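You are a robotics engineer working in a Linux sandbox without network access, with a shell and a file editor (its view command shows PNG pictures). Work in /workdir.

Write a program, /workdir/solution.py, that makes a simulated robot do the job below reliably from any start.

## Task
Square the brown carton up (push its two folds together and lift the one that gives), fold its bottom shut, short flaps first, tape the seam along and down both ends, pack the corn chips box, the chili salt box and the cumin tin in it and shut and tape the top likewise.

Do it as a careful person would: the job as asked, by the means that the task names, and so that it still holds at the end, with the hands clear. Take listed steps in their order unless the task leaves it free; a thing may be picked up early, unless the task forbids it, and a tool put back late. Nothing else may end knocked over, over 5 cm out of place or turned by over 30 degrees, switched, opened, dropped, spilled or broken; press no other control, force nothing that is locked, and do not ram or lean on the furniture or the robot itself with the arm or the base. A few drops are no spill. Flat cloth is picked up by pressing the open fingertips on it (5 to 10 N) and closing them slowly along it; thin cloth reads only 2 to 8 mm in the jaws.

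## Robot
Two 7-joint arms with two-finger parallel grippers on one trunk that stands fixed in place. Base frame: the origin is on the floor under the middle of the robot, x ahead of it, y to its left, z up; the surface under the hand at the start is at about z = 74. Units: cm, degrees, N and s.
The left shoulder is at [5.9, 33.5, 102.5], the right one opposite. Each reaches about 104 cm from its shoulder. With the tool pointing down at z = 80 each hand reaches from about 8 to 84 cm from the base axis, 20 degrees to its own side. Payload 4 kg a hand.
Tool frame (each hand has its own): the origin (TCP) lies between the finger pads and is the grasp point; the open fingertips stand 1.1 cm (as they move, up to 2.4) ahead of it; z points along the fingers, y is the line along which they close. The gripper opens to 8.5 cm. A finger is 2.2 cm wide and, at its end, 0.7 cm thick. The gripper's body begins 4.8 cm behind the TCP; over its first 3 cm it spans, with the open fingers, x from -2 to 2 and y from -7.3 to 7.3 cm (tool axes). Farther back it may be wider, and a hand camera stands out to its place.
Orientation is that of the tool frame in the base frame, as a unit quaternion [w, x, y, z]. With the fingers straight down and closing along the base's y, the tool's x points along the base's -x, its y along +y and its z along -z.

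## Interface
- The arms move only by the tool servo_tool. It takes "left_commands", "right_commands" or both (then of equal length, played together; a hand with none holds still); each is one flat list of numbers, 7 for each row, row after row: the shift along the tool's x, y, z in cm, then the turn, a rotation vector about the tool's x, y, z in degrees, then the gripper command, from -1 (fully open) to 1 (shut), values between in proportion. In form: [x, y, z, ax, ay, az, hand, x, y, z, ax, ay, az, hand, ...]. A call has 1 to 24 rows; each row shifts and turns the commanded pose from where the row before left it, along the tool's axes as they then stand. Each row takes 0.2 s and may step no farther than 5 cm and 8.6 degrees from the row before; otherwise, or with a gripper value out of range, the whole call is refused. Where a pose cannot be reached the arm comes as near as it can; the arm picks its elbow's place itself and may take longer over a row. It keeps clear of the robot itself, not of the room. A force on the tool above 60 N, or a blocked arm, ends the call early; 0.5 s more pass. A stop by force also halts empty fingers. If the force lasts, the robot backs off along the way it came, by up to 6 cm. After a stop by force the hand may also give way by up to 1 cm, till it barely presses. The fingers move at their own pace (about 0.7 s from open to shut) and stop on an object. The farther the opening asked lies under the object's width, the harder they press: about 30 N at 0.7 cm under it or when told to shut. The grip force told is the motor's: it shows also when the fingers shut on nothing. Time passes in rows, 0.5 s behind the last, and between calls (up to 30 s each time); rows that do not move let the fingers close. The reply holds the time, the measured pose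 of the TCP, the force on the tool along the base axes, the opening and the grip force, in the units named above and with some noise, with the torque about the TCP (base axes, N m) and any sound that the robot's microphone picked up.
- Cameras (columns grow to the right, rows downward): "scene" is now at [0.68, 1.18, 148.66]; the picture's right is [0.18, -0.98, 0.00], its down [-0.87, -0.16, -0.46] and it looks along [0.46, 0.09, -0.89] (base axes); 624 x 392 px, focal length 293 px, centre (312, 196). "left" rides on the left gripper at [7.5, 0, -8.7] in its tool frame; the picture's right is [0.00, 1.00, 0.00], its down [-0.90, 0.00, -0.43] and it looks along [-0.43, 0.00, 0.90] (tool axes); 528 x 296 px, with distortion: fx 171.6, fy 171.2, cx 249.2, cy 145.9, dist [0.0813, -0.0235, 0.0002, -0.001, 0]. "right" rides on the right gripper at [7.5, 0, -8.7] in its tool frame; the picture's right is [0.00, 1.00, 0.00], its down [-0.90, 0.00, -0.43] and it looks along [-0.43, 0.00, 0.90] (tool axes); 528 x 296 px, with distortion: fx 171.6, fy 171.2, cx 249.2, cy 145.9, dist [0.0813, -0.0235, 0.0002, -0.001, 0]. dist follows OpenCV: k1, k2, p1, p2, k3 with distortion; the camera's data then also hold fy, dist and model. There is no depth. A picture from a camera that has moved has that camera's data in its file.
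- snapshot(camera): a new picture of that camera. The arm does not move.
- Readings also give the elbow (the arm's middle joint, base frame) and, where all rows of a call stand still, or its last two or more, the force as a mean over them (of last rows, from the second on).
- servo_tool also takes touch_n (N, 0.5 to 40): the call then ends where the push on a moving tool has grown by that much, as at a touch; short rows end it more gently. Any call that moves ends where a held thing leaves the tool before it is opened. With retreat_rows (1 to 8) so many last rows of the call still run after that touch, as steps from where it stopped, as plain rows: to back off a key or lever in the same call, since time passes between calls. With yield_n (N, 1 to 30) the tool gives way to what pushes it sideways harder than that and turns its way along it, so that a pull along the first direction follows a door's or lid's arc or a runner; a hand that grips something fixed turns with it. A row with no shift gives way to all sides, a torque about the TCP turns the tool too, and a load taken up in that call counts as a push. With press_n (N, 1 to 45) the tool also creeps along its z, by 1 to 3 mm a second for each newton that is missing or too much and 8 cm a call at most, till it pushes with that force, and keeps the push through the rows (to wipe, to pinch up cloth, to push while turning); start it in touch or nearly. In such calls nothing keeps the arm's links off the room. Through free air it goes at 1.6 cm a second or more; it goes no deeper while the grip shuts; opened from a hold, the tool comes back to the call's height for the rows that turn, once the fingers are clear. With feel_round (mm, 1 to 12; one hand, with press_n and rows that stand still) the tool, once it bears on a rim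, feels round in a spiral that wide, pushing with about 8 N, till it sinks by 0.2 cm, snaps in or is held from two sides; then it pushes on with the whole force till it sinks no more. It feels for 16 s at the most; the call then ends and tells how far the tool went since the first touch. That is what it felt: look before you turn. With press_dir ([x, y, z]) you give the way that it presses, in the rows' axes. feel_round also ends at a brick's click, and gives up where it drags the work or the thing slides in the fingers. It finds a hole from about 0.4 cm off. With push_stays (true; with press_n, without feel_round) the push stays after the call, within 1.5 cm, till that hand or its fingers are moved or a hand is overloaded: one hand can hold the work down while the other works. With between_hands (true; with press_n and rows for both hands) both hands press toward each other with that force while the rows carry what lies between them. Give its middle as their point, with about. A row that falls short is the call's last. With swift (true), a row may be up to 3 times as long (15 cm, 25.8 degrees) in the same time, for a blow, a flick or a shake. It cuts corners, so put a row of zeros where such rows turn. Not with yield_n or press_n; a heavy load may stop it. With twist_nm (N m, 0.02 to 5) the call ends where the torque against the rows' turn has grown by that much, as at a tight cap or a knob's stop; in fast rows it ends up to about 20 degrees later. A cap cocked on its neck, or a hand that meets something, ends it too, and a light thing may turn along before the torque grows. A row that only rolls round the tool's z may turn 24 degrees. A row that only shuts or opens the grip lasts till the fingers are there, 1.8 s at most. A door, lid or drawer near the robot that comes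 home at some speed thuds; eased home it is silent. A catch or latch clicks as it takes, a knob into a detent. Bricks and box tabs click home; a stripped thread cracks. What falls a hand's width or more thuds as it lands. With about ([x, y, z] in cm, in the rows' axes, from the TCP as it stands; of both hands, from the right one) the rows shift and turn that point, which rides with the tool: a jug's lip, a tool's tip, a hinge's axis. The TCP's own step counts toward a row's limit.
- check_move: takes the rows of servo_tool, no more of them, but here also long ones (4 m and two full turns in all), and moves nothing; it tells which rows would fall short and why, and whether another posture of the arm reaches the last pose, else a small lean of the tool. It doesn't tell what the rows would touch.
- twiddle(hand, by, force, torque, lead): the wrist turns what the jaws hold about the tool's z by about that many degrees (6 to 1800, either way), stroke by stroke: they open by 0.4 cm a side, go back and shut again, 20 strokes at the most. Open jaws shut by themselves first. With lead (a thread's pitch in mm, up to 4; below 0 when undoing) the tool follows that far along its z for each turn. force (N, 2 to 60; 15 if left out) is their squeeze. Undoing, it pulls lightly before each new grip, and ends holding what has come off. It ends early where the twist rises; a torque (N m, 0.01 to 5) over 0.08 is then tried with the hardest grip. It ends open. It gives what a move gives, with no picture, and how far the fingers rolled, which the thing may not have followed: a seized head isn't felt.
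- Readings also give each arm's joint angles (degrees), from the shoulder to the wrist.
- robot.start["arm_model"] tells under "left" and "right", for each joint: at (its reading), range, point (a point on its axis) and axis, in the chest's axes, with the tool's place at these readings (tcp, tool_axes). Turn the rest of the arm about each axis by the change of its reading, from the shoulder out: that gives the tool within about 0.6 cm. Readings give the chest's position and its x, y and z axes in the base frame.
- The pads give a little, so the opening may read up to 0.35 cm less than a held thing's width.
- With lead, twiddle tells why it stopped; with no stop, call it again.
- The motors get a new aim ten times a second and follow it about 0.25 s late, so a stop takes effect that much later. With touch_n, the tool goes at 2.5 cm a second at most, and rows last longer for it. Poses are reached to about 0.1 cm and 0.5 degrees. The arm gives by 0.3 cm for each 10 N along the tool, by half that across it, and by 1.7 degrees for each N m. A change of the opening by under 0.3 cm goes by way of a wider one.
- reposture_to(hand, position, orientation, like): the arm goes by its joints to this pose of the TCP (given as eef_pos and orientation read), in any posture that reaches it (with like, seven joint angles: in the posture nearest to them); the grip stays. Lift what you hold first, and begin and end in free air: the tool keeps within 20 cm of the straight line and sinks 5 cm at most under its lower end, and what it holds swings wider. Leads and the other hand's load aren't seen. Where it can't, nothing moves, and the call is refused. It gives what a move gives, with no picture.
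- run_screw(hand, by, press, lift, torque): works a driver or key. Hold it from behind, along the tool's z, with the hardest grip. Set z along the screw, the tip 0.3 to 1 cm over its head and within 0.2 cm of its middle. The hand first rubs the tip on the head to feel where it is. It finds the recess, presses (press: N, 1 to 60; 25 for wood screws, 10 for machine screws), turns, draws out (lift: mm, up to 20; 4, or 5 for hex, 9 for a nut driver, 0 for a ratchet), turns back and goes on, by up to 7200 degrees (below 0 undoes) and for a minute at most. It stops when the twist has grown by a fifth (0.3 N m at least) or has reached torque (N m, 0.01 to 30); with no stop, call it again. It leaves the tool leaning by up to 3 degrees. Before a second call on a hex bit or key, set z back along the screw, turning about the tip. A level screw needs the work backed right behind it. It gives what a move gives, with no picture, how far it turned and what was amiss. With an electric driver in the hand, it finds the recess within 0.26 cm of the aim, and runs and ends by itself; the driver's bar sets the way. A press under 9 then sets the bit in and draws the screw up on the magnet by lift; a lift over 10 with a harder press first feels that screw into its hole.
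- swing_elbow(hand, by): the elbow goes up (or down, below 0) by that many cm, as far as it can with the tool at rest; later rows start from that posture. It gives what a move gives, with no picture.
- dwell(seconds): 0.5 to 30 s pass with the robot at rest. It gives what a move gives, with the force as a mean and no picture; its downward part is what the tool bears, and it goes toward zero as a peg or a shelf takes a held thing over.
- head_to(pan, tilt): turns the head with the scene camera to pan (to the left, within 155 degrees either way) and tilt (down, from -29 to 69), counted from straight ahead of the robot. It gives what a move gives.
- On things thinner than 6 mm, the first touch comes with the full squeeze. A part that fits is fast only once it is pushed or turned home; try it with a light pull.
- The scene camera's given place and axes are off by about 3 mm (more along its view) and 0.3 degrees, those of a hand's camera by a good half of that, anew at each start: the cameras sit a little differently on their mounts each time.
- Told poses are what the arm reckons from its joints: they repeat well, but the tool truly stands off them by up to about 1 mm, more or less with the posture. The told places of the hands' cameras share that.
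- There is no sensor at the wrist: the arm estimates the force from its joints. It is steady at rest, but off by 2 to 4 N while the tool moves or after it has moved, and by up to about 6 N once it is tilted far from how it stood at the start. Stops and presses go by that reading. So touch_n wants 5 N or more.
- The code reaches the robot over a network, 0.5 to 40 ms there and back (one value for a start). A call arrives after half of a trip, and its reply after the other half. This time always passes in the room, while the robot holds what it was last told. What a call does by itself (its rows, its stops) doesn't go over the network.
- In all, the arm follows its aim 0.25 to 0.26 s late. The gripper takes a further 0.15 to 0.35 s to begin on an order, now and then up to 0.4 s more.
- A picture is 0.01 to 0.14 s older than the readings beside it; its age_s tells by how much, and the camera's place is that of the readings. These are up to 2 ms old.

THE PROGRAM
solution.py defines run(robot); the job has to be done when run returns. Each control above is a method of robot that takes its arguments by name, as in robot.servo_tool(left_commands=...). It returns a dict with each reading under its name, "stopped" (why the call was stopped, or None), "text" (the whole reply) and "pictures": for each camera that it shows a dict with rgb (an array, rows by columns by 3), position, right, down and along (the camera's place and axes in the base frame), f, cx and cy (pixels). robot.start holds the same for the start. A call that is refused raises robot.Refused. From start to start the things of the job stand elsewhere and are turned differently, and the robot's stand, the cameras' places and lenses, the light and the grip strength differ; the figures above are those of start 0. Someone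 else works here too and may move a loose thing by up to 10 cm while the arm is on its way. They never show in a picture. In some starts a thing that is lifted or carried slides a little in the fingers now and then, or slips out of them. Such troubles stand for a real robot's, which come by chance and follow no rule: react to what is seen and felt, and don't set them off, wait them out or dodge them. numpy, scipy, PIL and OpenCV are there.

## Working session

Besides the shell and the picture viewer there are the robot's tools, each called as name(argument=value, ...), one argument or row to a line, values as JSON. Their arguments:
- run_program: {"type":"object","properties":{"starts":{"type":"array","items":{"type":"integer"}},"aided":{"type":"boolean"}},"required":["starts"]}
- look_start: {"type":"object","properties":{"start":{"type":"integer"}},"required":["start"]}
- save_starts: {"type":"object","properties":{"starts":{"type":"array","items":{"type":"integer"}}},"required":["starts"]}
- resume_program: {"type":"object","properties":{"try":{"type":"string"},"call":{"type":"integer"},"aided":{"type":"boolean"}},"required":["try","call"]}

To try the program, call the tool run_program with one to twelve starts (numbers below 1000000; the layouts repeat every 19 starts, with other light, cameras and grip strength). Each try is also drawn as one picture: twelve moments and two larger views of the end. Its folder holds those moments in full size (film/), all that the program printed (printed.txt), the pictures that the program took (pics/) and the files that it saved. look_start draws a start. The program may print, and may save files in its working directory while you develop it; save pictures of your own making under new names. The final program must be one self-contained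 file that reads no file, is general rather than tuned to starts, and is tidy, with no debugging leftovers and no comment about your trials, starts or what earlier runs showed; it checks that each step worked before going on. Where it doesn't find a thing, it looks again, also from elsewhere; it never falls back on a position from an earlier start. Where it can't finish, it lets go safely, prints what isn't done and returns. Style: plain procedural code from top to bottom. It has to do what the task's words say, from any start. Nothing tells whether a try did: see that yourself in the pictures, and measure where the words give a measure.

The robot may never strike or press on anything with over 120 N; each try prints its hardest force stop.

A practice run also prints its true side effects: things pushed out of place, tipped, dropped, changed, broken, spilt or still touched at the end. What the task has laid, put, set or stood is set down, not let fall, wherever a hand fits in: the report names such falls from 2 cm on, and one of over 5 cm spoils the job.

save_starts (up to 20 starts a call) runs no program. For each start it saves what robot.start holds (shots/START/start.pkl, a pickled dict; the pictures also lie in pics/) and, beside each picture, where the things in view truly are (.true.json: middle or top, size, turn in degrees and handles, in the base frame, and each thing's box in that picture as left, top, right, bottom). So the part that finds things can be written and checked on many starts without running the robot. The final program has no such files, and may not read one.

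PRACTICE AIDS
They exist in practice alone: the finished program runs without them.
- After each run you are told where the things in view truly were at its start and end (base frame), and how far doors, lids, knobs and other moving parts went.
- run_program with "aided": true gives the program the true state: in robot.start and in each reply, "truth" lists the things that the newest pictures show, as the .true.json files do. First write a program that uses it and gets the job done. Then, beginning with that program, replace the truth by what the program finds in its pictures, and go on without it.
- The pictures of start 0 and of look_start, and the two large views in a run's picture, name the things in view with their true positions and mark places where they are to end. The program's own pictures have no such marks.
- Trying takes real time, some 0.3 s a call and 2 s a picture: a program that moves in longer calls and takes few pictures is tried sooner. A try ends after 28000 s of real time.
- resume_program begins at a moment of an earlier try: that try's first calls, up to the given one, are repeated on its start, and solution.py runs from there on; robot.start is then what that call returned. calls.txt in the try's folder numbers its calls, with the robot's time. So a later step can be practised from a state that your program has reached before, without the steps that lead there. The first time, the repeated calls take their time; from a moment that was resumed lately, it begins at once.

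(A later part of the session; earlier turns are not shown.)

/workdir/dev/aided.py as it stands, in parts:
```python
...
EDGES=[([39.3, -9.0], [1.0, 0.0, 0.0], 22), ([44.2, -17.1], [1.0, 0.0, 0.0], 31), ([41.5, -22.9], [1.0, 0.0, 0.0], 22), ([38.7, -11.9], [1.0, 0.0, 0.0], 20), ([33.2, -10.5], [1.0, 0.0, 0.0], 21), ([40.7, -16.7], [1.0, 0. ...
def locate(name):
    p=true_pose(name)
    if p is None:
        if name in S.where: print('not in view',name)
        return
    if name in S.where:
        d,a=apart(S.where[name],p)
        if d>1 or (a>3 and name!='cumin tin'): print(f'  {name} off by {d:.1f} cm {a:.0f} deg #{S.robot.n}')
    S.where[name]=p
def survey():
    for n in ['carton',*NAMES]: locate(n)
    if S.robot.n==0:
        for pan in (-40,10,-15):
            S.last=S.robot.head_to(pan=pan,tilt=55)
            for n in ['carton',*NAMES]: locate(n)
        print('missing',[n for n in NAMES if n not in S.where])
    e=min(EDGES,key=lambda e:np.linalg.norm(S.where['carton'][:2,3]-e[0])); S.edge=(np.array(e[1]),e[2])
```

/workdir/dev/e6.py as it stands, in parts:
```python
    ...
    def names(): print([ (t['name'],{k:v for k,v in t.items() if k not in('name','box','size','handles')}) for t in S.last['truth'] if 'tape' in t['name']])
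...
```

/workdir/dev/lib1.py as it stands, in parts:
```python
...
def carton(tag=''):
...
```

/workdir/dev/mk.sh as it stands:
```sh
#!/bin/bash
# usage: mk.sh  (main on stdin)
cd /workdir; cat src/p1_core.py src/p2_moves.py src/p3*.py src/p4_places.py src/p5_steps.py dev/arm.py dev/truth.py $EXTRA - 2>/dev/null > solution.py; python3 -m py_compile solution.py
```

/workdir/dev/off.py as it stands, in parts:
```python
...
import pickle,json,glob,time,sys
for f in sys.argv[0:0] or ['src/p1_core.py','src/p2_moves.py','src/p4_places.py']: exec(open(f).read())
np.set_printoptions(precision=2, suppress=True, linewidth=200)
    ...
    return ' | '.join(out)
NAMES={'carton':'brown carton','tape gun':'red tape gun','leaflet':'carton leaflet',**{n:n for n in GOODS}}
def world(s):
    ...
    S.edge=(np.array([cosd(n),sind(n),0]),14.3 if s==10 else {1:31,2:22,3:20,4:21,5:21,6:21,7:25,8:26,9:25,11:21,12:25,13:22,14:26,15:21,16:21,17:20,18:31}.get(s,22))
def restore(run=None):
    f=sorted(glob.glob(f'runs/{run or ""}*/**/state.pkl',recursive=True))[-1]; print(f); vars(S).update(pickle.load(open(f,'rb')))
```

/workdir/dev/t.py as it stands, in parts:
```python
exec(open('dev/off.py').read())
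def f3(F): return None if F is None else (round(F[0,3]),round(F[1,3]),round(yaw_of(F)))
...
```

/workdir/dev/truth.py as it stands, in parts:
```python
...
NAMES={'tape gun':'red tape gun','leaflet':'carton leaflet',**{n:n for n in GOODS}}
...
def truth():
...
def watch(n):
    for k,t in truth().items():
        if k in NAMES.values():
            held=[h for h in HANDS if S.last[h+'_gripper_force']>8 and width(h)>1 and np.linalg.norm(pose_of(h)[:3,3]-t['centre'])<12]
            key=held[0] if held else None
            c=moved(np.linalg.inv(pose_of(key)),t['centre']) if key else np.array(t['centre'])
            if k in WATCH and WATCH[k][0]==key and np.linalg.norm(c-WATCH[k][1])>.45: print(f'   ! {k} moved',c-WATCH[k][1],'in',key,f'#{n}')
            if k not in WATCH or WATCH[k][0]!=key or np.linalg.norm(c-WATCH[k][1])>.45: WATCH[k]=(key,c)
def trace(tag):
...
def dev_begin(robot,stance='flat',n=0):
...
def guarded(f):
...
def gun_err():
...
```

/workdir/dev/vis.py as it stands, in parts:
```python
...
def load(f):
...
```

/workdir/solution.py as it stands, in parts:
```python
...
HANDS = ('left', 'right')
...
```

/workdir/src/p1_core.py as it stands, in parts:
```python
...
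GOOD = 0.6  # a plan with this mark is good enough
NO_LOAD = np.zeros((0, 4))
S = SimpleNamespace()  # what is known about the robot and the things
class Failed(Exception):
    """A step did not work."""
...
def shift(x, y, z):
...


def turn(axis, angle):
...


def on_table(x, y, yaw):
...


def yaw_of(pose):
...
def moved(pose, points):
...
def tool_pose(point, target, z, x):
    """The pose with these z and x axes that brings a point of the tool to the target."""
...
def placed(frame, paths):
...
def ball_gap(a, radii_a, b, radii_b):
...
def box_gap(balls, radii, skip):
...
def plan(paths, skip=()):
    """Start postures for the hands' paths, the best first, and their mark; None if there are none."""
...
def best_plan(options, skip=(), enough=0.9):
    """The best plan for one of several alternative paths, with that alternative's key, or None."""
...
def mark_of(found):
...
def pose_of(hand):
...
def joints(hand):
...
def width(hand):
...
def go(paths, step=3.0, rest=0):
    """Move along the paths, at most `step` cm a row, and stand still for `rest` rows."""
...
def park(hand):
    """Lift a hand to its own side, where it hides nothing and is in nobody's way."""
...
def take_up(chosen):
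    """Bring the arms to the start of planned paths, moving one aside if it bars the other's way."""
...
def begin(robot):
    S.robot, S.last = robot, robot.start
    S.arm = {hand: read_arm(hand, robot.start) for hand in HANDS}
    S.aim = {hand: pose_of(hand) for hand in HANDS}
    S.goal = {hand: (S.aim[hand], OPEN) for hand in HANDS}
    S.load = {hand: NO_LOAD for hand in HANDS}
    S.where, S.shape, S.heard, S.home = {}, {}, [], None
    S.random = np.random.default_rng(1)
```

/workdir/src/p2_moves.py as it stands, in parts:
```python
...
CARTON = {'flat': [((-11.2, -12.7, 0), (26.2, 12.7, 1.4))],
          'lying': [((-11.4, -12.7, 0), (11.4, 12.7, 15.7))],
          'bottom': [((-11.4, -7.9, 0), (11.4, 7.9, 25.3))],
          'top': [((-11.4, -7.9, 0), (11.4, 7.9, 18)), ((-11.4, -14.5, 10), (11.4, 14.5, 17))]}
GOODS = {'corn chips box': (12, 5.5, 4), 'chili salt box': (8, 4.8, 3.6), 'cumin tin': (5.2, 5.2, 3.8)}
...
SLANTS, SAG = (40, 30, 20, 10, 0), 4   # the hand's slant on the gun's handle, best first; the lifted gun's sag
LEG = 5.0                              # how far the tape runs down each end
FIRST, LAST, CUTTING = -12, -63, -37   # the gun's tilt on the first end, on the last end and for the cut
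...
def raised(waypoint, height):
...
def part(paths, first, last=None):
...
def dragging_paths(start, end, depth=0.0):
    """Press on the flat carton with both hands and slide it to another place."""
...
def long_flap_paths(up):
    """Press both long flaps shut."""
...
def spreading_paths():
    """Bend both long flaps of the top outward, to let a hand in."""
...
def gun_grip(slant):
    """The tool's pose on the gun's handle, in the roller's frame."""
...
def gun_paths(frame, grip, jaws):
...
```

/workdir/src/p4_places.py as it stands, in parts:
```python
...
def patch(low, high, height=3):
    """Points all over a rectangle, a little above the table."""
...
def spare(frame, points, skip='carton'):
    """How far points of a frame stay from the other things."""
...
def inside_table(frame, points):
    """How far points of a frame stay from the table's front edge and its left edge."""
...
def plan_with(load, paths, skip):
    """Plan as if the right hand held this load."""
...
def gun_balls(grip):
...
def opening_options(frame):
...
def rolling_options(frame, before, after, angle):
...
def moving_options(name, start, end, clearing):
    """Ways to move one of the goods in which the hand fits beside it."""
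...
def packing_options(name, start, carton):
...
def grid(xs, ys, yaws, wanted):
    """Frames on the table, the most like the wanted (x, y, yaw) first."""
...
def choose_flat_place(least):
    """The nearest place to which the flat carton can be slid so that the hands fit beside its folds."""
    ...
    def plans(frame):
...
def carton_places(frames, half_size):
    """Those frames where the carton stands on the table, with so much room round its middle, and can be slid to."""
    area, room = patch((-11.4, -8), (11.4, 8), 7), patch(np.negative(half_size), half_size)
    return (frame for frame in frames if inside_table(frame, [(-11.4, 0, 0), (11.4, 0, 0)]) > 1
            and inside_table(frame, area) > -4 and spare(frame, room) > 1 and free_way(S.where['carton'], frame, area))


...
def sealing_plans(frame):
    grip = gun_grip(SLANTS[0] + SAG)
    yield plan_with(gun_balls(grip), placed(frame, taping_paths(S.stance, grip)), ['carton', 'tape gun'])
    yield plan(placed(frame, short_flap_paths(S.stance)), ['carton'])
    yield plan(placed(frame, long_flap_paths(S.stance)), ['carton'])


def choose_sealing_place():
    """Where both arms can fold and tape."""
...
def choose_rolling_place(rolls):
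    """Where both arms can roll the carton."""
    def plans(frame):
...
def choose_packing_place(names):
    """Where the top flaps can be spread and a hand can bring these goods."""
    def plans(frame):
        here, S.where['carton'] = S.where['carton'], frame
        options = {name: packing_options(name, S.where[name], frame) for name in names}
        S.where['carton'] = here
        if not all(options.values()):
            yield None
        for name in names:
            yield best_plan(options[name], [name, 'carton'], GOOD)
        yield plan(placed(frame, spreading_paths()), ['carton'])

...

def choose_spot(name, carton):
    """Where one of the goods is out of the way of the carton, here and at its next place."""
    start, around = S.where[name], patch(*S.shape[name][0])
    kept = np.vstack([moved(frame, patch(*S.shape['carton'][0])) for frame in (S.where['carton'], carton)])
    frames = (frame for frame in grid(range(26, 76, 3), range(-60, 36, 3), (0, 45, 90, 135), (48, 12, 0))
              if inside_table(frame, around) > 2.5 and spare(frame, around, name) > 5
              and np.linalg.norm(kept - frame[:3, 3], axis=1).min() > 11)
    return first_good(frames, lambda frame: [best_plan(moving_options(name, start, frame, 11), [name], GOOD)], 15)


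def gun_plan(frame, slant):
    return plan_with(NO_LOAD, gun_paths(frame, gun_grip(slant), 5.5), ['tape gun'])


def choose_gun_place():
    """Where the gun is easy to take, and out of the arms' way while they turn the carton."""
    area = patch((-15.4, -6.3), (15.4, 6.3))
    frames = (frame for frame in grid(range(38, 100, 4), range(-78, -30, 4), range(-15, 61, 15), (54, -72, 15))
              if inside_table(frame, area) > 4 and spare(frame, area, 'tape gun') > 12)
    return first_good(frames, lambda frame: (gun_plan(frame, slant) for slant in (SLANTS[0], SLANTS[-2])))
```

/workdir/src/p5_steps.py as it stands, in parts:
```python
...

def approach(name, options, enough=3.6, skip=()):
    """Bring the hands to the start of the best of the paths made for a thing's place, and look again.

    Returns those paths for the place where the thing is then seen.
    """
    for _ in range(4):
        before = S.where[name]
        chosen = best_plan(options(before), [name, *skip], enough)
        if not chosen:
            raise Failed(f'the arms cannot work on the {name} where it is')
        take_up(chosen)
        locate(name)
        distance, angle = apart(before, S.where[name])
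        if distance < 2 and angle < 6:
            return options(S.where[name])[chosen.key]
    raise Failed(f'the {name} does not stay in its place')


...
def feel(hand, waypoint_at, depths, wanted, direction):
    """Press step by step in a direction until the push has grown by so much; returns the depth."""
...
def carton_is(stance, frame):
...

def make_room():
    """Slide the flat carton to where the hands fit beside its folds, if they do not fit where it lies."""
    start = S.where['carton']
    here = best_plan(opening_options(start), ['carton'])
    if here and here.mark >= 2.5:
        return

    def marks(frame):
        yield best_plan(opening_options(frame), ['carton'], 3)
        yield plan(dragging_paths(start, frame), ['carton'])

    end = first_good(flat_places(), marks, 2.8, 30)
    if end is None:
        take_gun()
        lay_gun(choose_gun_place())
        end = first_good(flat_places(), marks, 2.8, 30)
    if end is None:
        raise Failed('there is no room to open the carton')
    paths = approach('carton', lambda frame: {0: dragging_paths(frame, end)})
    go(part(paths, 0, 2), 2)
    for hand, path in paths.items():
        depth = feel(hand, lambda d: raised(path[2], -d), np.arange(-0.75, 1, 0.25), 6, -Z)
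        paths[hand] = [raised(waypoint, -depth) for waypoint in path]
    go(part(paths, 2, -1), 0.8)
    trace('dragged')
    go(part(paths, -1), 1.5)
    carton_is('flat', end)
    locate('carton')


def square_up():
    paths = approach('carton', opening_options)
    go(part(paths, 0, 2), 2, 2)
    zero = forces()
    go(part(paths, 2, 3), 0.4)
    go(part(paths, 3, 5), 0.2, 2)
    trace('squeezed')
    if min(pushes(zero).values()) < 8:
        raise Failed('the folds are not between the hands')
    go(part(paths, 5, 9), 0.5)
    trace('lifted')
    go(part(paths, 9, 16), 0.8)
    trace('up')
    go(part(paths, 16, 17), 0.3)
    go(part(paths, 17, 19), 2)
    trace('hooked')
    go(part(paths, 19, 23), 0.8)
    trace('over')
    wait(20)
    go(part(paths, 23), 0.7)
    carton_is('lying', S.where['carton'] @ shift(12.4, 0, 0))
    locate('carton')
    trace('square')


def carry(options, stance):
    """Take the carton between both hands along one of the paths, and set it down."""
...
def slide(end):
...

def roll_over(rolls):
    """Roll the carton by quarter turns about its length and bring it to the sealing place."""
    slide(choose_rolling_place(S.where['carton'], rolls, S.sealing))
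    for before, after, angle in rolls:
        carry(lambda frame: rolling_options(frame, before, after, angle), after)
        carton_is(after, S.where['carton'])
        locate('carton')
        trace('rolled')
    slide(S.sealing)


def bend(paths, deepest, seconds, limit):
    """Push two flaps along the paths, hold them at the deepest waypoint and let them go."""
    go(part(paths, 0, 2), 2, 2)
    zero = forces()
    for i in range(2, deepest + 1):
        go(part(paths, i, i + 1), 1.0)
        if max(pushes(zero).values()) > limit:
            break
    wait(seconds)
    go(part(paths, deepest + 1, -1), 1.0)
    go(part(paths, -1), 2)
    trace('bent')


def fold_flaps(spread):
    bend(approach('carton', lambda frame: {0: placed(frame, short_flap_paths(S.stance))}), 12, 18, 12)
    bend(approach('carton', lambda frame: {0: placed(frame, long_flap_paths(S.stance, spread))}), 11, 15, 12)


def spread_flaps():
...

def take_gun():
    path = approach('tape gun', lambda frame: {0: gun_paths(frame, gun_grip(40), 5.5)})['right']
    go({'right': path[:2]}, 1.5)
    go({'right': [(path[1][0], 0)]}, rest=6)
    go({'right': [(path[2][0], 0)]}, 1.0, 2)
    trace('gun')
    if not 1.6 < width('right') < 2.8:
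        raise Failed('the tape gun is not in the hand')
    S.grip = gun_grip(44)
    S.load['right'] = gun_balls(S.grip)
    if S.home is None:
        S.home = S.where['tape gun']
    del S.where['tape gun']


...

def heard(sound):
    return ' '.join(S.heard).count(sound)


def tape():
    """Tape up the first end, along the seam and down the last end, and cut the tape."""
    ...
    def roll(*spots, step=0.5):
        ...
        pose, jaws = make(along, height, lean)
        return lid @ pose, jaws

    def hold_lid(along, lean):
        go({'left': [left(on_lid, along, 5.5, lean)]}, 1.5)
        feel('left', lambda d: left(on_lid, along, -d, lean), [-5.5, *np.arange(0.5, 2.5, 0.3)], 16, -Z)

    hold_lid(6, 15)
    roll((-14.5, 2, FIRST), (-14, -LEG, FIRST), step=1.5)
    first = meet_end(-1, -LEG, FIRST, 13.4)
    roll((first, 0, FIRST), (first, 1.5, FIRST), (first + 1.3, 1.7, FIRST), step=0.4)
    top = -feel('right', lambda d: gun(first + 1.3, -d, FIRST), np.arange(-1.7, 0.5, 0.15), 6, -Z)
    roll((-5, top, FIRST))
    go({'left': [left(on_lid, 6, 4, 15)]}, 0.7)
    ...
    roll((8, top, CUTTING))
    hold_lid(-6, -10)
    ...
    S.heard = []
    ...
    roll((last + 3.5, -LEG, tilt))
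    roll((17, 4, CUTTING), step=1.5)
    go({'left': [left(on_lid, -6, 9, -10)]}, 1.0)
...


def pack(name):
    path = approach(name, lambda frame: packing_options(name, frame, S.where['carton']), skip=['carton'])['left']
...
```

View /workdir/view/a.png

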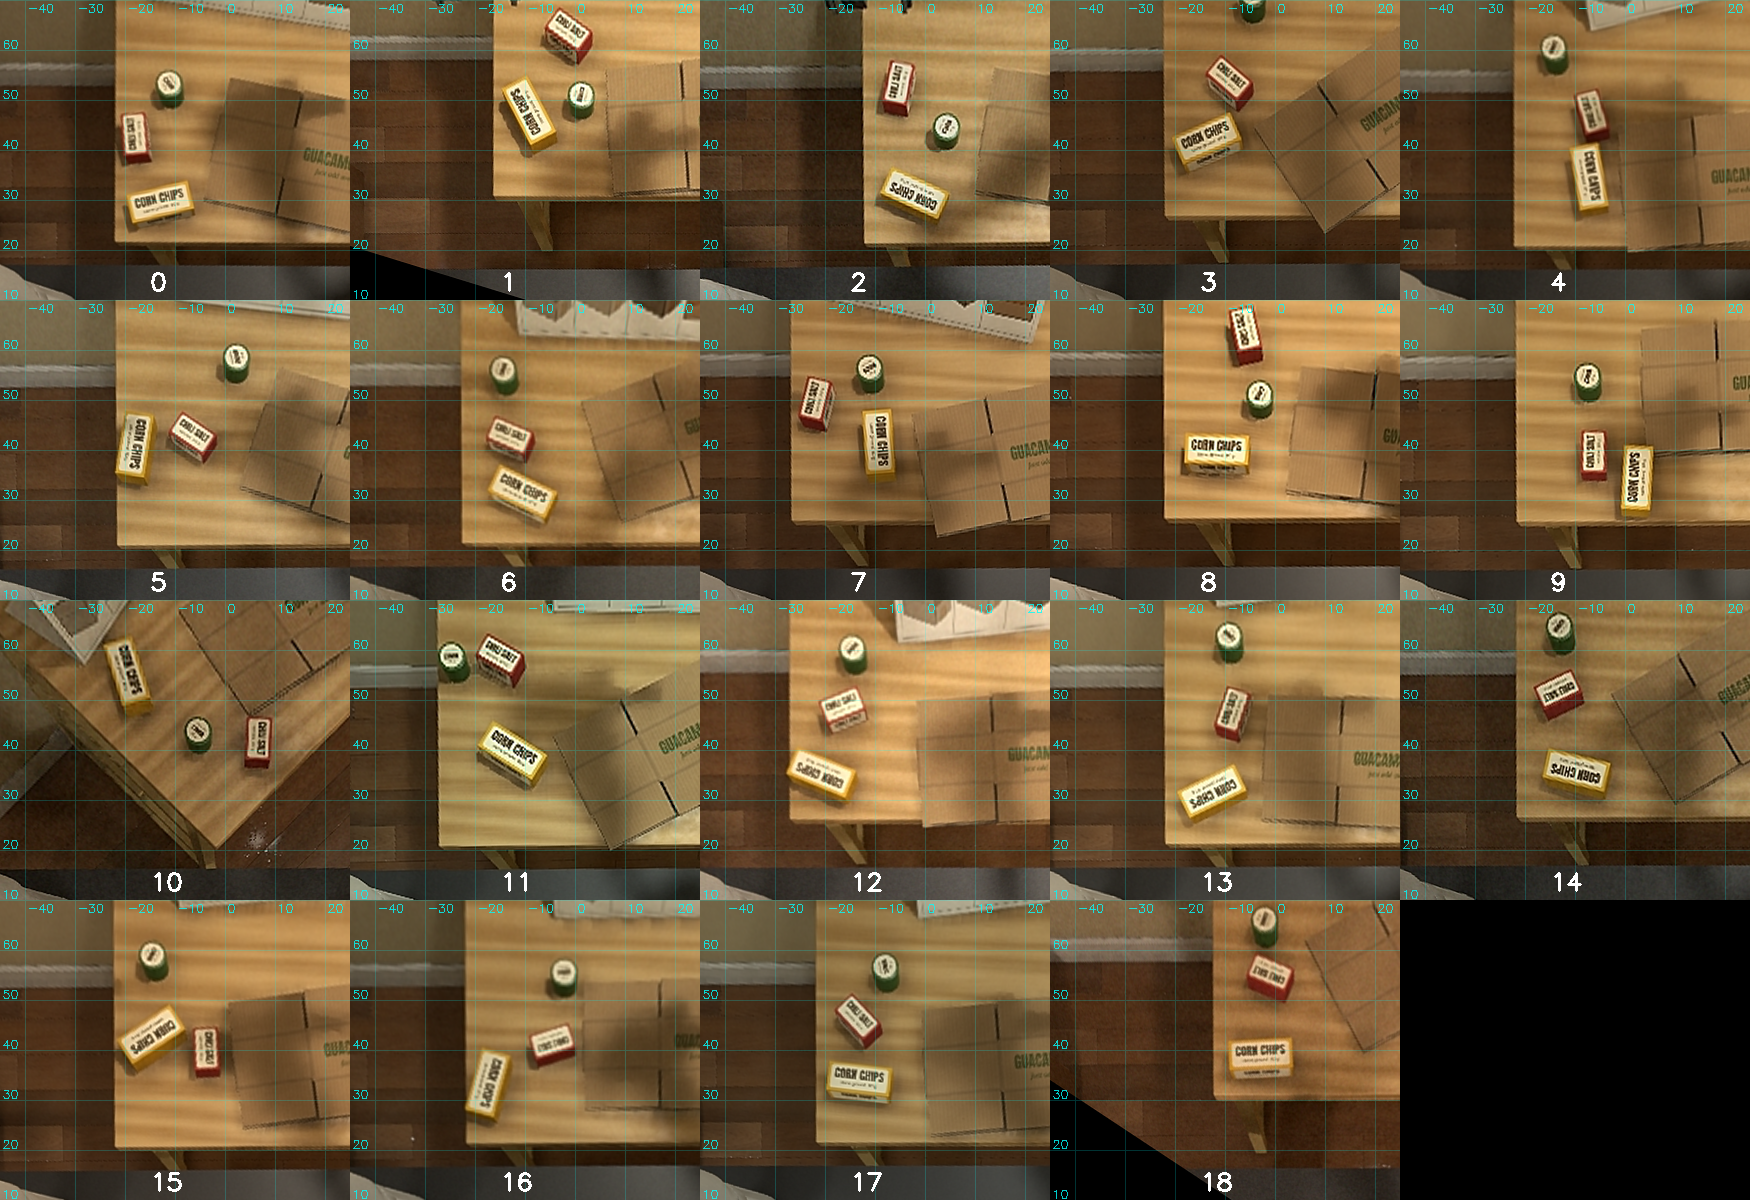

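```bash
cd /workdir; python3 - <<'EOF'
p='src/p5_steps.py'; s=open(p).read()
def cut(s,a,b,new):
    i=s.index(a); j=s.index(b) if b else len(s); return s[:i]+new+s[j:]
s=s.replace("def approach(name, options, enough=3.6, skip=()):","def approach(name, options, skip=()):").replace("[name, *skip], enough)","[name, *skip])")
s=cut(s,'def make_room():','def square_up():','''def make_way(choose):
    """A place for the carton; goods that leave no room for one are set aside first."""
    frame = choose()
    if frame is None:
        goods = {name: S.where.pop(name) for name in GOODS if name in S.where}
        frame = choose()
        S.where.update(goods)
        if frame is None:
            raise Failed('there is no place to work on the carton')
        needed = moved(frame, patch(*S.shape['carton'][0]))
        for name in sorted(goods, key=lambda name: -np.linalg.norm(goods[name][:2, 3])):
            if np.linalg.norm(needed - goods[name][:3, 3], axis=1).min() < 5 + GOODS[name][0] / 2:
                set_aside(name, frame)
    return frame


def make_room():
    """Slide the flat carton to where the hands fit beside its folds, if they do not fit where it lies."""
    if mark_of(best_plan(opening_options(S.where['carton']), ['carton'])) >= 0.45:
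        return
    end = choose_flat_place(0.5)
    if end is None:
        move_gun(choose_gun_place())
        end = make_way(lambda: choose_flat_place(0.1))
    paths = approach('carton', lambda frame: {0: dragging_paths(frame, end)})
    go(part(paths, 0, 2), 2)
    for hand, path in paths.items():
        depth = feel(hand, lambda d: raised(path[2], -d), np.arange(-0.75, 1, 0.25), 6, -Z)
        paths[hand] = [raised(waypoint, -depth) for waypoint in path]
    go(part(paths, 2, -1), 0.8)
    trace('dragged')
    go(part(paths, -1), 1.5)
    carton_is('flat', end)
    locate('carton')


''')
s=s.replace("shift(12.4, 0, 0)","shift(11.3, 0, 0)")
s=cut(s,'def roll_over(rolls):','def bend(','''def roll_over(rolls):
    """Roll the carton by quarter turns about its length."""
    slide(make_way(lambda: choose_rolling_place(rolls)))
    for before, after, angle in rolls:
        carry(lambda frame: rolling_options(frame, before, after, angle), after)
        carton_is(after, S.where['carton'])
        locate('carton')
        trace('rolled')


''')
s=s.replace("def fold_flaps(spread):","def fold_flaps():").replace("long_flap_paths(S.stance, spread)","long_flap_paths(S.stance)")
s=cut(s,'def take_gun():','def heard(','''def take_gun(slant):
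    path = approach('tape gun', lambda frame: {0: gun_paths(frame, gun_grip(slant), 5.5)})['right']
    go({'right': path[:2]}, 1.5)
    go({'right': [(path[1][0], 0)]}, rest=6)
    go({'right': [(path[2][0], 0)]}, 1.0, 2)
    trace('gun')
    if not 1.6 < width('right') < 2.8:
        raise Failed('the tape gun is not in the hand')
    S.grip = gun_grip(slant + SAG)
    S.load['right'] = gun_balls(S.grip)
    if S.home is None:
        S.home = S.where['tape gun']
    del S.where['tape gun']
    look_at_grip()


def laying_plan(frame):
    return plan_with(NO_LOAD, gun_paths(frame, S.grip, 0.0), [])


def lay_gun(frame):
    chosen = laying_plan(frame)
    if not chosen:
        raise Failed('the tape gun cannot be laid down')
    take_up(chosen)
    down = chosen.paths['right'][1]
    go({'right': [raised(down, 2)]}, 1.5)
    depth = feel('right', lambda d: raised(down, -d), np.arange(-1.5, 1.1, 0.25), 6, -Z)
    pose = raised(down, -depth)[0]
    go({'right': [(pose, 5.5)]}, rest=5)
    go({'right': [raised((pose, 5.5), 12)]}, 1.0)
    S.load['right'], S.where['tape gun'] = NO_LOAD, frame
    locate('tape gun')
    trace('laid')


def move_gun(end):
    """Take the gun at a slant that the arm can hold both here and there, and lay it there."""
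    take_gun(max(SLANTS, key=lambda slant: min(GOOD, mark_of(gun_plan(S.where['tape gun'], slant)),
                                               mark_of(gun_plan(end, slant + SAG)))))
    lay_gun(end)


def fetch_gun():
    if mark_of(gun_plan(S.where['tape gun'], SLANTS[0])) < 0.25:
        move_gun(choose_gun_place())
    take_gun(SLANTS[0])


def return_gun():
    """Lay the gun back where it was found, with a new grip if the arm needs one for that."""
    frame = first_good([S.home @ turn(Z, angle) for angle in (0, 6, -6, 12, -12)], lambda f: [laying_plan(f)], least=0.25)
    if frame is None:
        lay_gun(choose_gun_place())
        move_gun(S.home)
    else:
        lay_gun(frame)


''')
s=s.replace("roll((-14.5, 2, FIRST), (-14, -LEG, FIRST), step=1.5)","roll((-14, -LEG, FIRST), step=1.5)")
s=s.replace("roll((17, 4, CUTTING), step=1.5)","roll((17, -3, CUTTING), step=1.5)")
s=cut(s,'def pack(name):',None,'''def move_good(name, options, skip):
    """Take one of the goods along one of the paths, and set it down."""
    (hand, path), = approach(name, options, skip).items()
    go({hand: path[:2]}, 1.2)
    go({hand: path[2:3]}, rest=5)
    go({hand: path[3:7]}, 1.5, 2)
    trace(f'carried {hand} {width(hand)}')
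    del S.where[name]
    go({hand: [raised(path[7], 2)]}, 1.0)
    depth = feel(hand, lambda d: raised(path[7], -d), np.arange(-1.2, 1.3, 0.3), 4, -Z)
    go({hand: [raised(path[8], -depth)]}, rest=4)
    go({hand: path[9:]}, 1.0)
    trace('set')


def set_aside(name, carton):
    spot = choose_spot(name, carton)
    if spot is None:
        raise Failed(f'there is no other place for the {name}')
    move_good(name, lambda frame: moving_options(name, frame, spot, 11), [])
    S.where[name] = spot
    locate(name)


def pack(name):
    if mark_of(best_plan(packing_options(name, S.where[name], S.where['carton']), [name, 'carton'], GOOD)) < 0.15:
        slide(make_way(lambda: choose_packing_place([name])))
    move_good(name, lambda frame: packing_options(name, frame, S.where['carton']), ['carton'])
''')
open(p,'w').write(s)

p='src/p1_core.py'; s=open(p).read()
open(p,'w').write(s)

C="{0:(22,22),1:(31,16),2:(21,12),3:(27,22),4:(21,22),5:(21,22),6:(21,22),7:(26,27),8:(26,22),9:(26,22),10:(21,2),11:(21,27),12:(26,27),13:(21,22),14:(27,22),15:(21,22),16:(21,22),17:(22,22),18:(31,12)}"
p='dev/off.py'; s=open(p).read()
i=s.index("    n=46 if"); j=s.index("def restore")
s=s[:i]+"    S.table=on_table(*CORNERS[s],-44 if s==10 else -90); S.size=dict(GOODS)\nCORNERS="+C+"\n"+s[j:]
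open(p,'w').write(s)
p='dev/aided.py'; s=open(p).read()
s=s.replace("    e=min(EDGES,key=lambda e:np.linalg.norm(S.where['carton'][:2,3]-e[0])); S.edge=(np.array(e[1]),e[2])\n","    i=min(range(19),key=lambda i:np.linalg.norm(S.where['carton'][:2,3]-EDGES[i][0])); S.table=on_table(*CORNERS[i],-44 if i==10 else -90); S.size=dict(GOODS)\nCORNERS="+C+"\n")
open(p,'w').write(s)
EOF
cat > dev/t1.py <<'EOF'
exec(open('dev/off.py').read()); exec(open('src/p5_steps.py').read())
fr=lambda f: 'NONE' if f is None else f'({f[0,3]:.0f},{f[1,3]:.0f},{yaw_of(f):.0f})'
_fg=first_good
def first_good(frames,plans,*a,**k):
    n=[0]
    def P(f): n[0]+=1; return plans(f)
    f=_fg(frames,P,*a,**k); global info
    info=fr(f)+(f' m{min(mark_of(p) for p in plans(f)):.2f}' if f is not None else '')+f' n{n[0]}'; return f
def set_aside(name,carton):
    global info
    i=info; f=choose_spot(name,carton); out.append('ASIDE-'+name[:5]+info); S.where[name]=f; info=i
for s in map(int,sys.argv[1:]):
    world(s); t=time.time(); out=[]; S.stance='flat'
    try:
        m=mark_of(best_plan(opening_options(S.where['carton']),['carton'])); out.append(f'open{m:.2f}')
        if m<0.45:
            f=choose_flat_place(.5)
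            if f is None: S.where['tape gun']=choose_gun_place(); out.append('GUN'); f=make_way(lambda:choose_flat_place(.1))
            out.append('flat'+info); carton_is('flat',f)
        carton_is('lying',S.where['carton']@shift(11.3,0,0))
        f=make_way(lambda:choose_rolling_place([('lying','bottom',-90)])); out.append('roll'+info); carton_is('bottom',f)
        f=make_way(choose_sealing_place); out.append('seal'+info); carton_is('bottom',f)
        S.where['tape gun']=choose_gun_place(); out.append('gun'+info)
        f=make_way(lambda:choose_rolling_place([('bottom','lying',90),('lying','top',90)])); out.append('roll'+info); carton_is('top',f)
        f=choose_packing_place(list(GOODS)); out.append('pack'+info); carton_is('top',f)
        for n in GOODS: del S.where[n]
        f=choose_sealing_place(); out.append('seal'+info)
    except Exception as e: out.append(repr(e)[:60])
    print(s,f'{time.time()-t:.0f}s',' '.join(out),flush=True)
EOF
export OMP_NUM_THREADS=1; python3 dev/t1.py 0 1 2 3 4 5 6 7 8 9 > /tmp/a.txt 2>&1 & python3 dev/t1.py 10 11 12 13 14 15 16 17 18 > /tmp/b.txt 2>&1; wait; cat /tmp/a.txt /tmp/b.txt
```

```text
0 7s open0.54 roll(37,-20,-102) m0.76 n1 seal(40,-15,-130) m0.65 n2 gun(54,-74,15) m1.00 n1 roll(42,-18,-96) m0.65 n2 pack(38,-15,-130) m0.65 n1 seal(40,-15,-130) m0.66 n2
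1 6s open0.00 GUN flat(45,-21,-92) m1.00 n1 roll(45,-32,-92) m0.72 n1 seal(42,-18,-130) m0.67 n2 gun(54,-74,15) m1.00 n1 roll(42,-21,-96) m0.82 n1 pack(41,-18,-130) m0.67 n1 seal(41,-18,-130) m0.68 n1
2 42s open0.00 flat(31,-23,-87) m0.63 n2 roll(42,-27,-96) m0.63 n1 seal(36,-21,-130) m0.51 n61 gun(54,-74,15) m1.00 n1 roll(39,-27,-102) m0.52 n41 pack(38,-24,-120) m1.00 n5 seal(40,-15,-130) m0.66 n2
3 7s open1.00 roll(42,-18,-96) m1.00 n2 seal(40,-15,-130) m0.66 n2 gun(54,-74,15) m1.00 n1 roll(42,-18,-96) m0.65 n1 pack(38,-15,-130) m0.82 n1 seal(40,-15,-130) m0.66 n2
4 8s open0.00 flat(33,-14,-85) m0.73 n2 roll(42,-18,-96) m1.00 n2 seal(40,-15,-130) m0.65 n2 gun(54,-74,15) m1.00 n1 roll(42,-18,-96) m0.65 n1 pack(38,-18,-130) m0.83 n3 seal(40,-15,-130) m0.66 n2
5 7s open0.54 roll(37,-27,-109) m0.92 n1 seal(40,-15,-130) m0.65 n2 gun(54,-74,15) m1.00 n1 roll(39,-21,-96) m0.65 n3 pack(38,-15,-130) m0.82 n1 seal(40,-15,-130) m0.66 n2
6 63s open0.00 flat(42,-14,-84) m1.00 n1 roll(42,-18,-96) m0.75 n2 seal(40,-15,-130) m0.66 n2 gun(54,-74,15) m1.00 n1 roll(42,-18,-96) m0.65 n1 pack(41,-24,-130) m0.49 n41 seal(40,-15,-125) m0.51 n61
7 9s open0.41 GUN flat(38,-12,-91) m1.00 n1 roll(38,-24,-91) m0.83 n1 seal(40,-15,-130) m0.65 n2 gun(54,-74,15) m1.00 n1 roll(42,-18,-96) m0.65 n1 pack(38,-15,-130) m0.82 n1 seal(40,-15,-130) m0.66 n2
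8 7s open0.00 flat(39,-16,-97) m0.95 n1 roll(38,-28,-97) m0.84 n1 seal(40,-15,-130) m0.65 n2 gun(54,-74,15) m1.00 n1 roll(42,-21,-96) m0.65 n2 pack(38,-15,-130) m0.82 n1 seal(40,-15,-130) m0.66 n2
9 19s open0.00 GUN flat(53,-14,-100) m1.00 n1 roll(51,-26,-100) m1.00 n1 seal(42,-18,-130) m0.67 n2 gun(54,-74,15) m1.00 n1 roll(42,-24,-96) m0.74 n1 pack(38,-24,-110) m0.34 n41 seal(40,-15,-130) m0.66 n2
10 13s open0.00 flat(62,-1,-80) m1.00 n3 roll(60,-21,-96) m0.98 n3 ASIDE-corn (65,6,0) m1.00 n1 ASIDE-cuminNONE n0 ValueError('matmul: Input operand 0 does not have enough dim
11 9s open0.00 GUN flat(39,-12,-88) m1.00 n1 roll(39,-24,-88) m0.65 n1 seal(40,-15,-130) m0.65 n2 gun(54,-74,15) m1.00 n1 roll(42,-18,-96) m0.65 n2 pack(38,-15,-130) m0.82 n1 seal(40,-15,-130) m0.66 n2
12 7s open1.00 roll(42,-18,-96) m0.74 n2 seal(40,-15,-130) m0.66 n2 gun(54,-74,15) m1.00 n1 roll(42,-18,-96) m0.65 n2 pack(38,-15,-130) m0.82 n1 seal(40,-15,-130) m0.66 n2
13 7s open0.10 flat(37,-11,-93) m0.89 n1 roll(37,-22,-93) m0.74 n1 seal(40,-15,-130) m0.65 n2 gun(54,-74,15) m1.00 n1 roll(42,-18,-96) m0.65 n2 pack(38,-15,-130) m0.82 n1 seal(40,-15,-130) m0.66 n2
14 6s open1.00 roll(42,-18,-96) m0.75 n2 seal(40,-15,-130) m0.66 n2 gun(54,-74,15) m1.00 n1 roll(42,-18,-96) m0.65 n2 pack(38,-18,-130) m0.60 n3 seal(40,-15,-130) m0.66 n2
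15 8s open0.00 GUN flat(39,-17,-89) m1.00 n1 roll(39,-28,-89) m0.62 n1 seal(40,-18,-130) m0.63 n3 gun(54,-74,15) m1.00 n1 roll(42,-18,-96) m0.63 n1 pack(38,-18,-120) m1.00 n2 seal(40,-15,-130) m0.66 n2
16 10s open0.00 flat(32,-15,-78) m0.96 n4 roll(42,-18,-96) m1.00 n2 seal(42,-15,-130) m0.64 n2 gun(54,-74,15) m1.00 n1 roll(42,-21,-102) m0.63 n4 pack(38,-18,-130) m0.83 n1 seal(40,-15,-130) m0.66 n2
17 7s open0.82 roll(42,-18,-96) m0.75 n2 seal(40,-15,-130) m0.65 n2 gun(54,-74,15) m1.00 n1 roll(42,-18,-96) m0.65 n2 pack(38,-15,-130) m0.81 n1 seal(40,-15,-130) m0.66 n2
18 6s open0.87 roll(42,-24,-96) m1.00 n1 seal(42,-18,-130) m0.67 n2 gun(54,-74,15) m1.00 n1 roll(42,-24,-96) m0.64 n1 pack(41,-24,-120) m0.67 n6 seal(42,-15,-130) m0.84 n2
```

```bash
cd /workdir; python3 - <<'EOF'
p='src/p5_steps.py'; s=open(p).read()
s=s.replace('''        for name in sorted(goods, key=lambda name: -np.linalg.norm(goods[name][:2, 3])):
            if np.linalg.norm(needed - goods[name][:3, 3], axis=1).min() < 5 + GOODS[name][0] / 2:
''','''        for name in goods:
            if box_gap(needed, 0, set(S.where) - {name}) < 3:
''')
open(p,'w').write(s)
p='src/p4_places.py'; s=open(p).read()
s=s.replace('''spare(frame, around, name) > 5
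              and np.linalg.norm(kept - frame[:3, 3], axis=1).min() > 11)''','''spare(frame, around, name) > 4.5
              and ball_gap(kept, np.zeros(len(kept)), moved(frame, around), 0) > 7)''')
open(p,'w').write(s)
EOF
export OMP_NUM_THREADS=1; python3 dev/t1.py 10
cat > dev/t2.py <<'EOF'
exec(open('dev/t1.py').read().split('for s in map')[0])
for s,f in ((6,(41,-24,-130)),(9,(38,-24,-110))):
    world(s); S.where['tape gun']=on_table(54,-74,15); carton_is('top',on_table(*f))
    print({n:fr(p) for n,p in S.where.items()})
    for n in GOODS:
        b=best_plan(packing_options(n,S.where[n],S.where['carton']),[n,'carton'])
        print(n,b.key,round(b.mark,2),why(b.paths,[n,'carton']))
    print(mark_of(plan(placed(S.where['carton'],spreading_paths()),['carton'])))
EOF
python3 dev/t2.py
```

```text
10 13s open0.00 flat(62,-1,-80) m1.00 n3 roll(60,-21,-96) m0.98 n3 ASIDE-corn (68,6,0) m1.00 n1 ASIDE-chili(56,18,135) m0.85 n2 ASIDE-cuminNONE n0 seal(40,3,-125) m0.73 n67 ValueError('matmul: Input operand 0 does not have enough dim
{'carton': '(41,-24,-130)', 'tape gun': '(54,-74,15)', 'leaflet': '(71,-11,-92)', 'corn chips box': '(30,9,-116)', 'chili salt box': '(40,12,-113)', 'cumin tin': '(53,13,-19)'}
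corn chips box ('left', 180, 1, 0) 1.0 l: m19 j4=126@4/43 room1.0@5 ball10table err0.2 step9
chili salt box ('right', 180, -1, 0) 0.49 r: m3 j3=-172@34/42 room0.6@5 ball10table err0.1 step9
cumin tin ('left', 45, 1, 0) 1.0 l: m30 j6=87@40/41 room0.8@5 ball10table err0.1 step5
1.0
{'carton': '(38,-24,-110)', 'tape gun': '(54,-74,15)', 'leaflet': '(85,-14,-81)', 'corn chips box': '(33,-2,-3)', 'chili salt box': '(38,6,-1)', 'cumin tin': '(52,7,-15)'}
corn chips box ('left', 180, 1, 0) 0.4 l: m28 j6=89@36/52 room0.6@4 ball11box err0.1 step7
chili salt box ('left', 180, 1, 0) 0.34 l: m17 j6=100@37/51 room0.5@4 ball16box err0.2 step8
cumin tin ('left', 0, 1, 0) 1.0 l: m6 j3=-169@31/38 room0.8@5 ball10table err0.1 step5
1.0
```

```bash
cd /workdir; python3 - <<'EOF'
p='src/p4_places.py'; s=open(p).read()
s=s.replace("[(-11.4, 0, 0), (11.4, 0, 0)]) > 1\n            and inside_table(frame, area) > -4 ","[(-11.4, 0, 0), (11.4, 0, 0)]) > -1.5\n            and inside_table(frame, area) > -4.5 ")
s=s.replace('''        here, S.where['carton'] = S.where['carton'], frame
        options = {name: packing_options(name, S.where[name], frame) for name in names}
        S.where['carton'] = here
        if not all(options.values()):
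            yield None
        for name in names:
            yield best_plan(options[name], [name, 'carton'], GOOD)
''','''        where, S.where = S.where, {**S.where, 'carton': frame}
        options = {name: packing_options(name, S.where.pop(name), frame) for name in names}
        S.where = where
        if not all(options.values()):
            yield None
        for count, name in enumerate(names, 1):
            yield best_plan(options[name], [*names[:count], 'carton'], GOOD)
''')
open(p,'w').write(s)
EOF
export OMP_NUM_THREADS=1; python3 dev/t1.py 10 9 1 & python3 dev/t1.py 18 2 ; wait
```

```text
18 6s open0.87 roll(42,-24,-96) m1.00 n1 seal(42,-18,-130) m0.67 n2 gun(54,-74,15) m1.00 n1 roll(42,-24,-96) m0.64 n1 pack(41,-24,-120) m0.67 n6 seal(40,-15,-130) m0.66 n2
10 16s open0.00 flat(62,-1,-80) m1.00 n3 roll(60,-21,-96) m0.98 n3 ASIDE-chili(65,9,0) m1.00 n1 ASIDE-cuminNONE n4 seal(42,-3,-125) m0.73 n15 ValueError('matmul: Input operand 0 does not have enough dim
9 8s open0.00 GUN flat(53,-14,-100) m1.00 n1 roll(51,-26,-100) m1.00 n1 seal(42,-18,-130) m0.67 n2 gun(54,-74,15) m1.00 n1 roll(42,-24,-96) m0.74 n1 pack(41,-24,-120) m0.67 n9 seal(40,-15,-130) m0.66 n2
1 6s open0.00 GUN flat(45,-21,-92) m1.00 n1 roll(45,-32,-92) m0.72 n1 seal(40,-18,-130) m0.63 n2 gun(54,-74,15) m1.00 n1 roll(42,-21,-96) m0.63 n1 pack(41,-18,-130) m0.67 n1 seal(41,-18,-130) m0.68 n1
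2 44s open0.00 flat(31,-23,-87) m0.63 n2 roll(42,-27,-96) m0.63 n1 seal(36,-21,-130) m0.51 n61 gun(54,-74,15) m1.00 n1 roll(39,-27,-102) m0.52 n41 pack(38,-24,-120) m1.00 n5 seal(40,-15,-130) m0.66 n2
```

```bash
cd /workdir; cat > dev/t2.py <<'EOF'
exec(open('dev/t1.py').read().split('for s in map')[0])
import cv2
world(10); carton_is('bottom',on_table(60,-21,-96)); C=on_table(42,-3,-125)
im=np.full((700,800,3),255,np.uint8); px=lambda P:np.int32([(400-6*p[1],700-6*p[0]) for p in P])
def rect(f,lo,hi,c): cv2.polylines(im,[px(moved(f,[(lo[0],lo[1],0),(hi[0],lo[1],0),(hi[0],hi[1],0),(lo[0],hi[1],0)]))],True,c,2)
rect(S.table,(0,0),(180,75),(0,0,0)); rect(C,*CARTON['bottom'][0],(0,0,255))
for n,f in S.where.items():
    for b in S.shape[n]: rect(f,*b,(255,0,0))
for x in range(20,110,4):
    for y in range(-66,50,4):
        f=on_table(x,y,0)
        if inside_table(f,[(0,0,0)])>3:
            m=[max(mark_of(plan({h:[(f@tool_pose(np.zeros(3),(0,0,z),-Z,turn(Z,a)[:3,0]),6) for z in (3,11)]},list(S.where))) for a in (0,90,180)) for h in HANDS]
            cv2.circle(im,tuple(px([(x,y)])[0]),4,(0,int(200*(m[0]>.5)),int(255*(m[1]>.5))),-1)
cv2.imwrite('view/a.png',im)
EOF
OMP_NUM_THREADS=1 python3 dev/t2.py
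```

```text
(no output)
```

View /workdir/view/a.png

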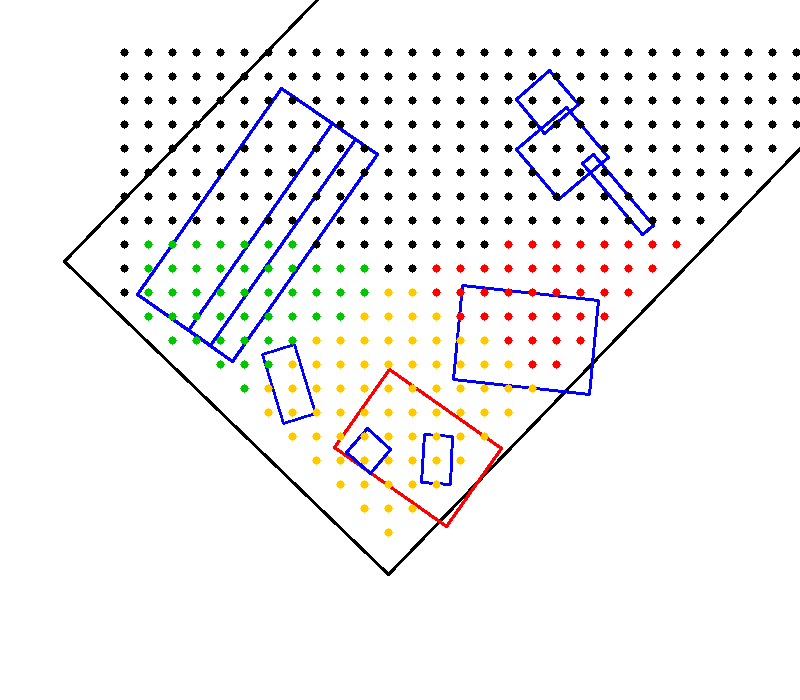

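```bash
cd /workdir; python3 - <<'EOF'
p='src/p4_places.py'; s=open(p).read()
i=s.index('def choose_spot('); j=s.index('def gun_plan(')
s=s[:i]+'''def choose_spot(name, carton):
    """Where one of the goods is out of the way of the carton, here and at its next place."""
    start, around = S.where[name], patch(*S.shape[name][0])
    needed = moved(carton, patch(*S.shape['carton'][0]))

    def room(frame):
        return min(8, spare(frame, around, name), ball_gap(needed, np.zeros(len(needed)), moved(frame, around), 0))

    frames = [frame for frame in grid(range(26, 74, 2), range(-50, 36, 2), (0, 45, 90, 135), (50, 20, 0))
              if inside_table(frame, around) > 2.5 and room(frame) > 3.5]
    return first_good(sorted(frames, key=lambda frame: -room(frame) // 1.5),
                      lambda frame: [best_plan(moving_options(name, start, frame, 11), [name], GOOD)], 15)


'''+s[j:]
open(p,'w').write(s)
EOF
export OMP_NUM_THREADS=1; python3 dev/t1.py 10
```

```text
10 9s open0.00 flat(62,-1,-80) m1.00 n3 roll(60,-21,-96) m0.98 n3 ASIDE-chili(68,4,0) m0.69 n1 ASIDE-cumin(58,10,0) m1.00 n1 seal(42,-3,-125) m0.73 n15 gunNONE n0 ValueError('matmul: Input operand 0 does not have enough dim
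```

```bash
cd /workdir; python3 - <<'EOF'
p='src/p4_places.py'; s=open(p).read()
i=s.index('def choose_gun_place(')
s=s[:i]+'''def choose_gun_place():
    """Where the gun is easy to take, and out of the arms' way while they turn the carton."""
    area = patch((-15.4, -6.3), (15.4, 6.3))
    frames = [frame for frame in grid(range(38, 100, 4), range(-78, -30, 4), range(-15, 61, 15), (54, -72, 15))
              if inside_table(frame, area) > 4 and spare(frame, area, 'tape gun') > 12]
    frame = first_good(frames, lambda frame: [gun_plan(frame, SLANTS[0])])
    return S.home if frame is None else frame
'''
open(p,'w').write(s)
p='src/p5_steps.py'; s=open(p).read()
s=s.replace('''    if S.home is None:
        S.home = S.where['tape gun']
    del S.where['tape gun']
''','''    if not S.gun_taken:
        S.home, S.gun_taken = S.where['tape gun'], True
    del S.where['tape gun']
''')
open(p,'w').write(s)
p='src/p1_core.py'; s=open(p).read()
s=s.replace("S.where, S.shape, S.heard, S.home = {}, {}, [], None","S.where, S.shape, S.heard, S.gun_taken = {}, {}, [], False")
open(p,'w').write(s)
p='dev/off.py'; s=open(p).read()
s=s.replace("S.size=dict(GOODS)\n","S.size=dict(GOODS); S.home=S.where['tape gun']\n")
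open(p,'w').write(s)
EOF
export OMP_NUM_THREADS=1; python3 dev/t1.py 10
```

```text
10 17s open0.00 flat(62,-1,-80) m1.00 n3 roll(60,-21,-96) m0.98 n3 ASIDE-chili(68,4,0) m0.69 n1 ASIDE-cumin(58,10,0) m1.00 n1 seal(42,-3,-125) m0.73 n15 gunNONE n0 roll(54,-18,-78) m0.63 n9 pack(44,-6,-130) m0.65 n1 seal(44,-6,-125) m0.85 n4
```

```bash
cd /workdir; python3 - <<'EOF'
p='src/p4_places.py'; s=open(p).read()
s=s.replace("return S.home if frame is None else frame","return S.where.get('tape gun', S.home) if frame is None else frame")
open(p,'w').write(s)
p='src/p5_steps.py'; s=open(p).read()
s=s.replace('''    if not S.gun_taken:
        S.home, S.gun_taken = S.where['tape gun'], True
''','''    if S.home is None:
        S.home = S.where['tape gun']
''')
open(p,'w').write(s)
p='src/p1_core.py'; s=open(p).read()
s=s.replace("S.where, S.shape, S.heard, S.gun_taken = {}, {}, [], False","S.where, S.shape, S.heard, S.home = {}, {}, [], None")
open(p,'w').write(s)
p='dev/aided.py'; s=open(p).read()
s=s.replace("def locate(name):\n","""RECORDS=[]
def record(tag,cams=('scene','left','right')):
    import pickle
    r=dict(tag=tag,stance=S.stance,where=dict(S.where),q={h:joints(h) for h in HANDS},jaws={h:width(h) for h in HANDS},pose={h:pose_of(h) for h in HANDS},load=dict(S.load),grip=getattr(S,'grip',None),pics={},truth={},table=getattr(S,'table',None))
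    for c in cams:
        o=S.robot.snapshot(camera=c); r['pics'][c]=S.robot.n
        r['truth'].update({t['name']:t for t in o.get('truth',[])})
    S.last['truth']=list(r['truth'].values()) or S.last['truth']
    RECORDS.append(r); pickle.dump(RECORDS,open('looks.pkl','wb'))
HEAD=[None]
def aim_head(p):
    d=p-(0,0,149); pan=np.degrees(np.arctan2(d[1],d[0]))
    if HEAD[0] is None or abs(HEAD[0]-pan)>25:
        HEAD[0]=float(pan); S.last=S.robot.head_to(pan=HEAD[0],tilt=55)
def look_at_grip():
    record('grip',['right']); gun_err()
_trace=trace
def trace(tag):
    _trace(tag)
    if tag.split()[0] in ('bent','taped','set'): record(tag)
def locate(name,quick=False):
    if not quick: aim_head(S.where[name][:3,3]); record('locate '+name)
""")
s=s.replace("locate(n)","locate(n,True)")
s=s.replace("S.size=dict(GOODS)\n","S.size=dict(GOODS)\n    for h in HANDS: park(h)\n    aim_head(np.array([50,-15,74.])); record('survey')\n")
open(p,'w').write(s)
EOF
cat > dev/job.py <<'EOF'
def seal():
    slide(make_way(choose_sealing_place)); fold_flaps(); fetch_gun(); tape()
def whole():
    survey(); make_room(); square_up()
    roll_over([('lying','bottom',-90)])
    seal(); lay_gun(choose_gun_place())
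    roll_over([('bottom','lying',90),('lying','top',90)])
    slide(make_way(lambda: choose_packing_place(list(GOODS))))
    spread_flaps()
    for n in GOODS: pack(n)
    seal(); return_gun()
    for h in HANDS: park(h)
    aim_head(S.where['carton'][:3,3]); record('end'); trace('DONE')
EOF
sed -i "s/^    watch_dummy//" dev/truth.py
python3 - <<'EOF'
p='/workdir/dev/truth.py'; s=open(p).read()
s=s.replace("        if k in NAMES.values():\n","        if k in NAMES.values() and not (k in GOODS and k not in S.where and S.last['left_gripper_force']<8):\n")
open(p,'w').write(s)
EOF
EXTRA="dev/aided.py dev/job.py" dev/mk.sh <<'EOF'
QUIET=('felt','end','squeezed','lifted','up','hooked','over','carried','leg','bent','dragged','slid','rolled','gun','laid','set','square','taped')
def run(robot):
    dev_begin(robot); guarded(whole)
EOF
```

```text
(no output)
```

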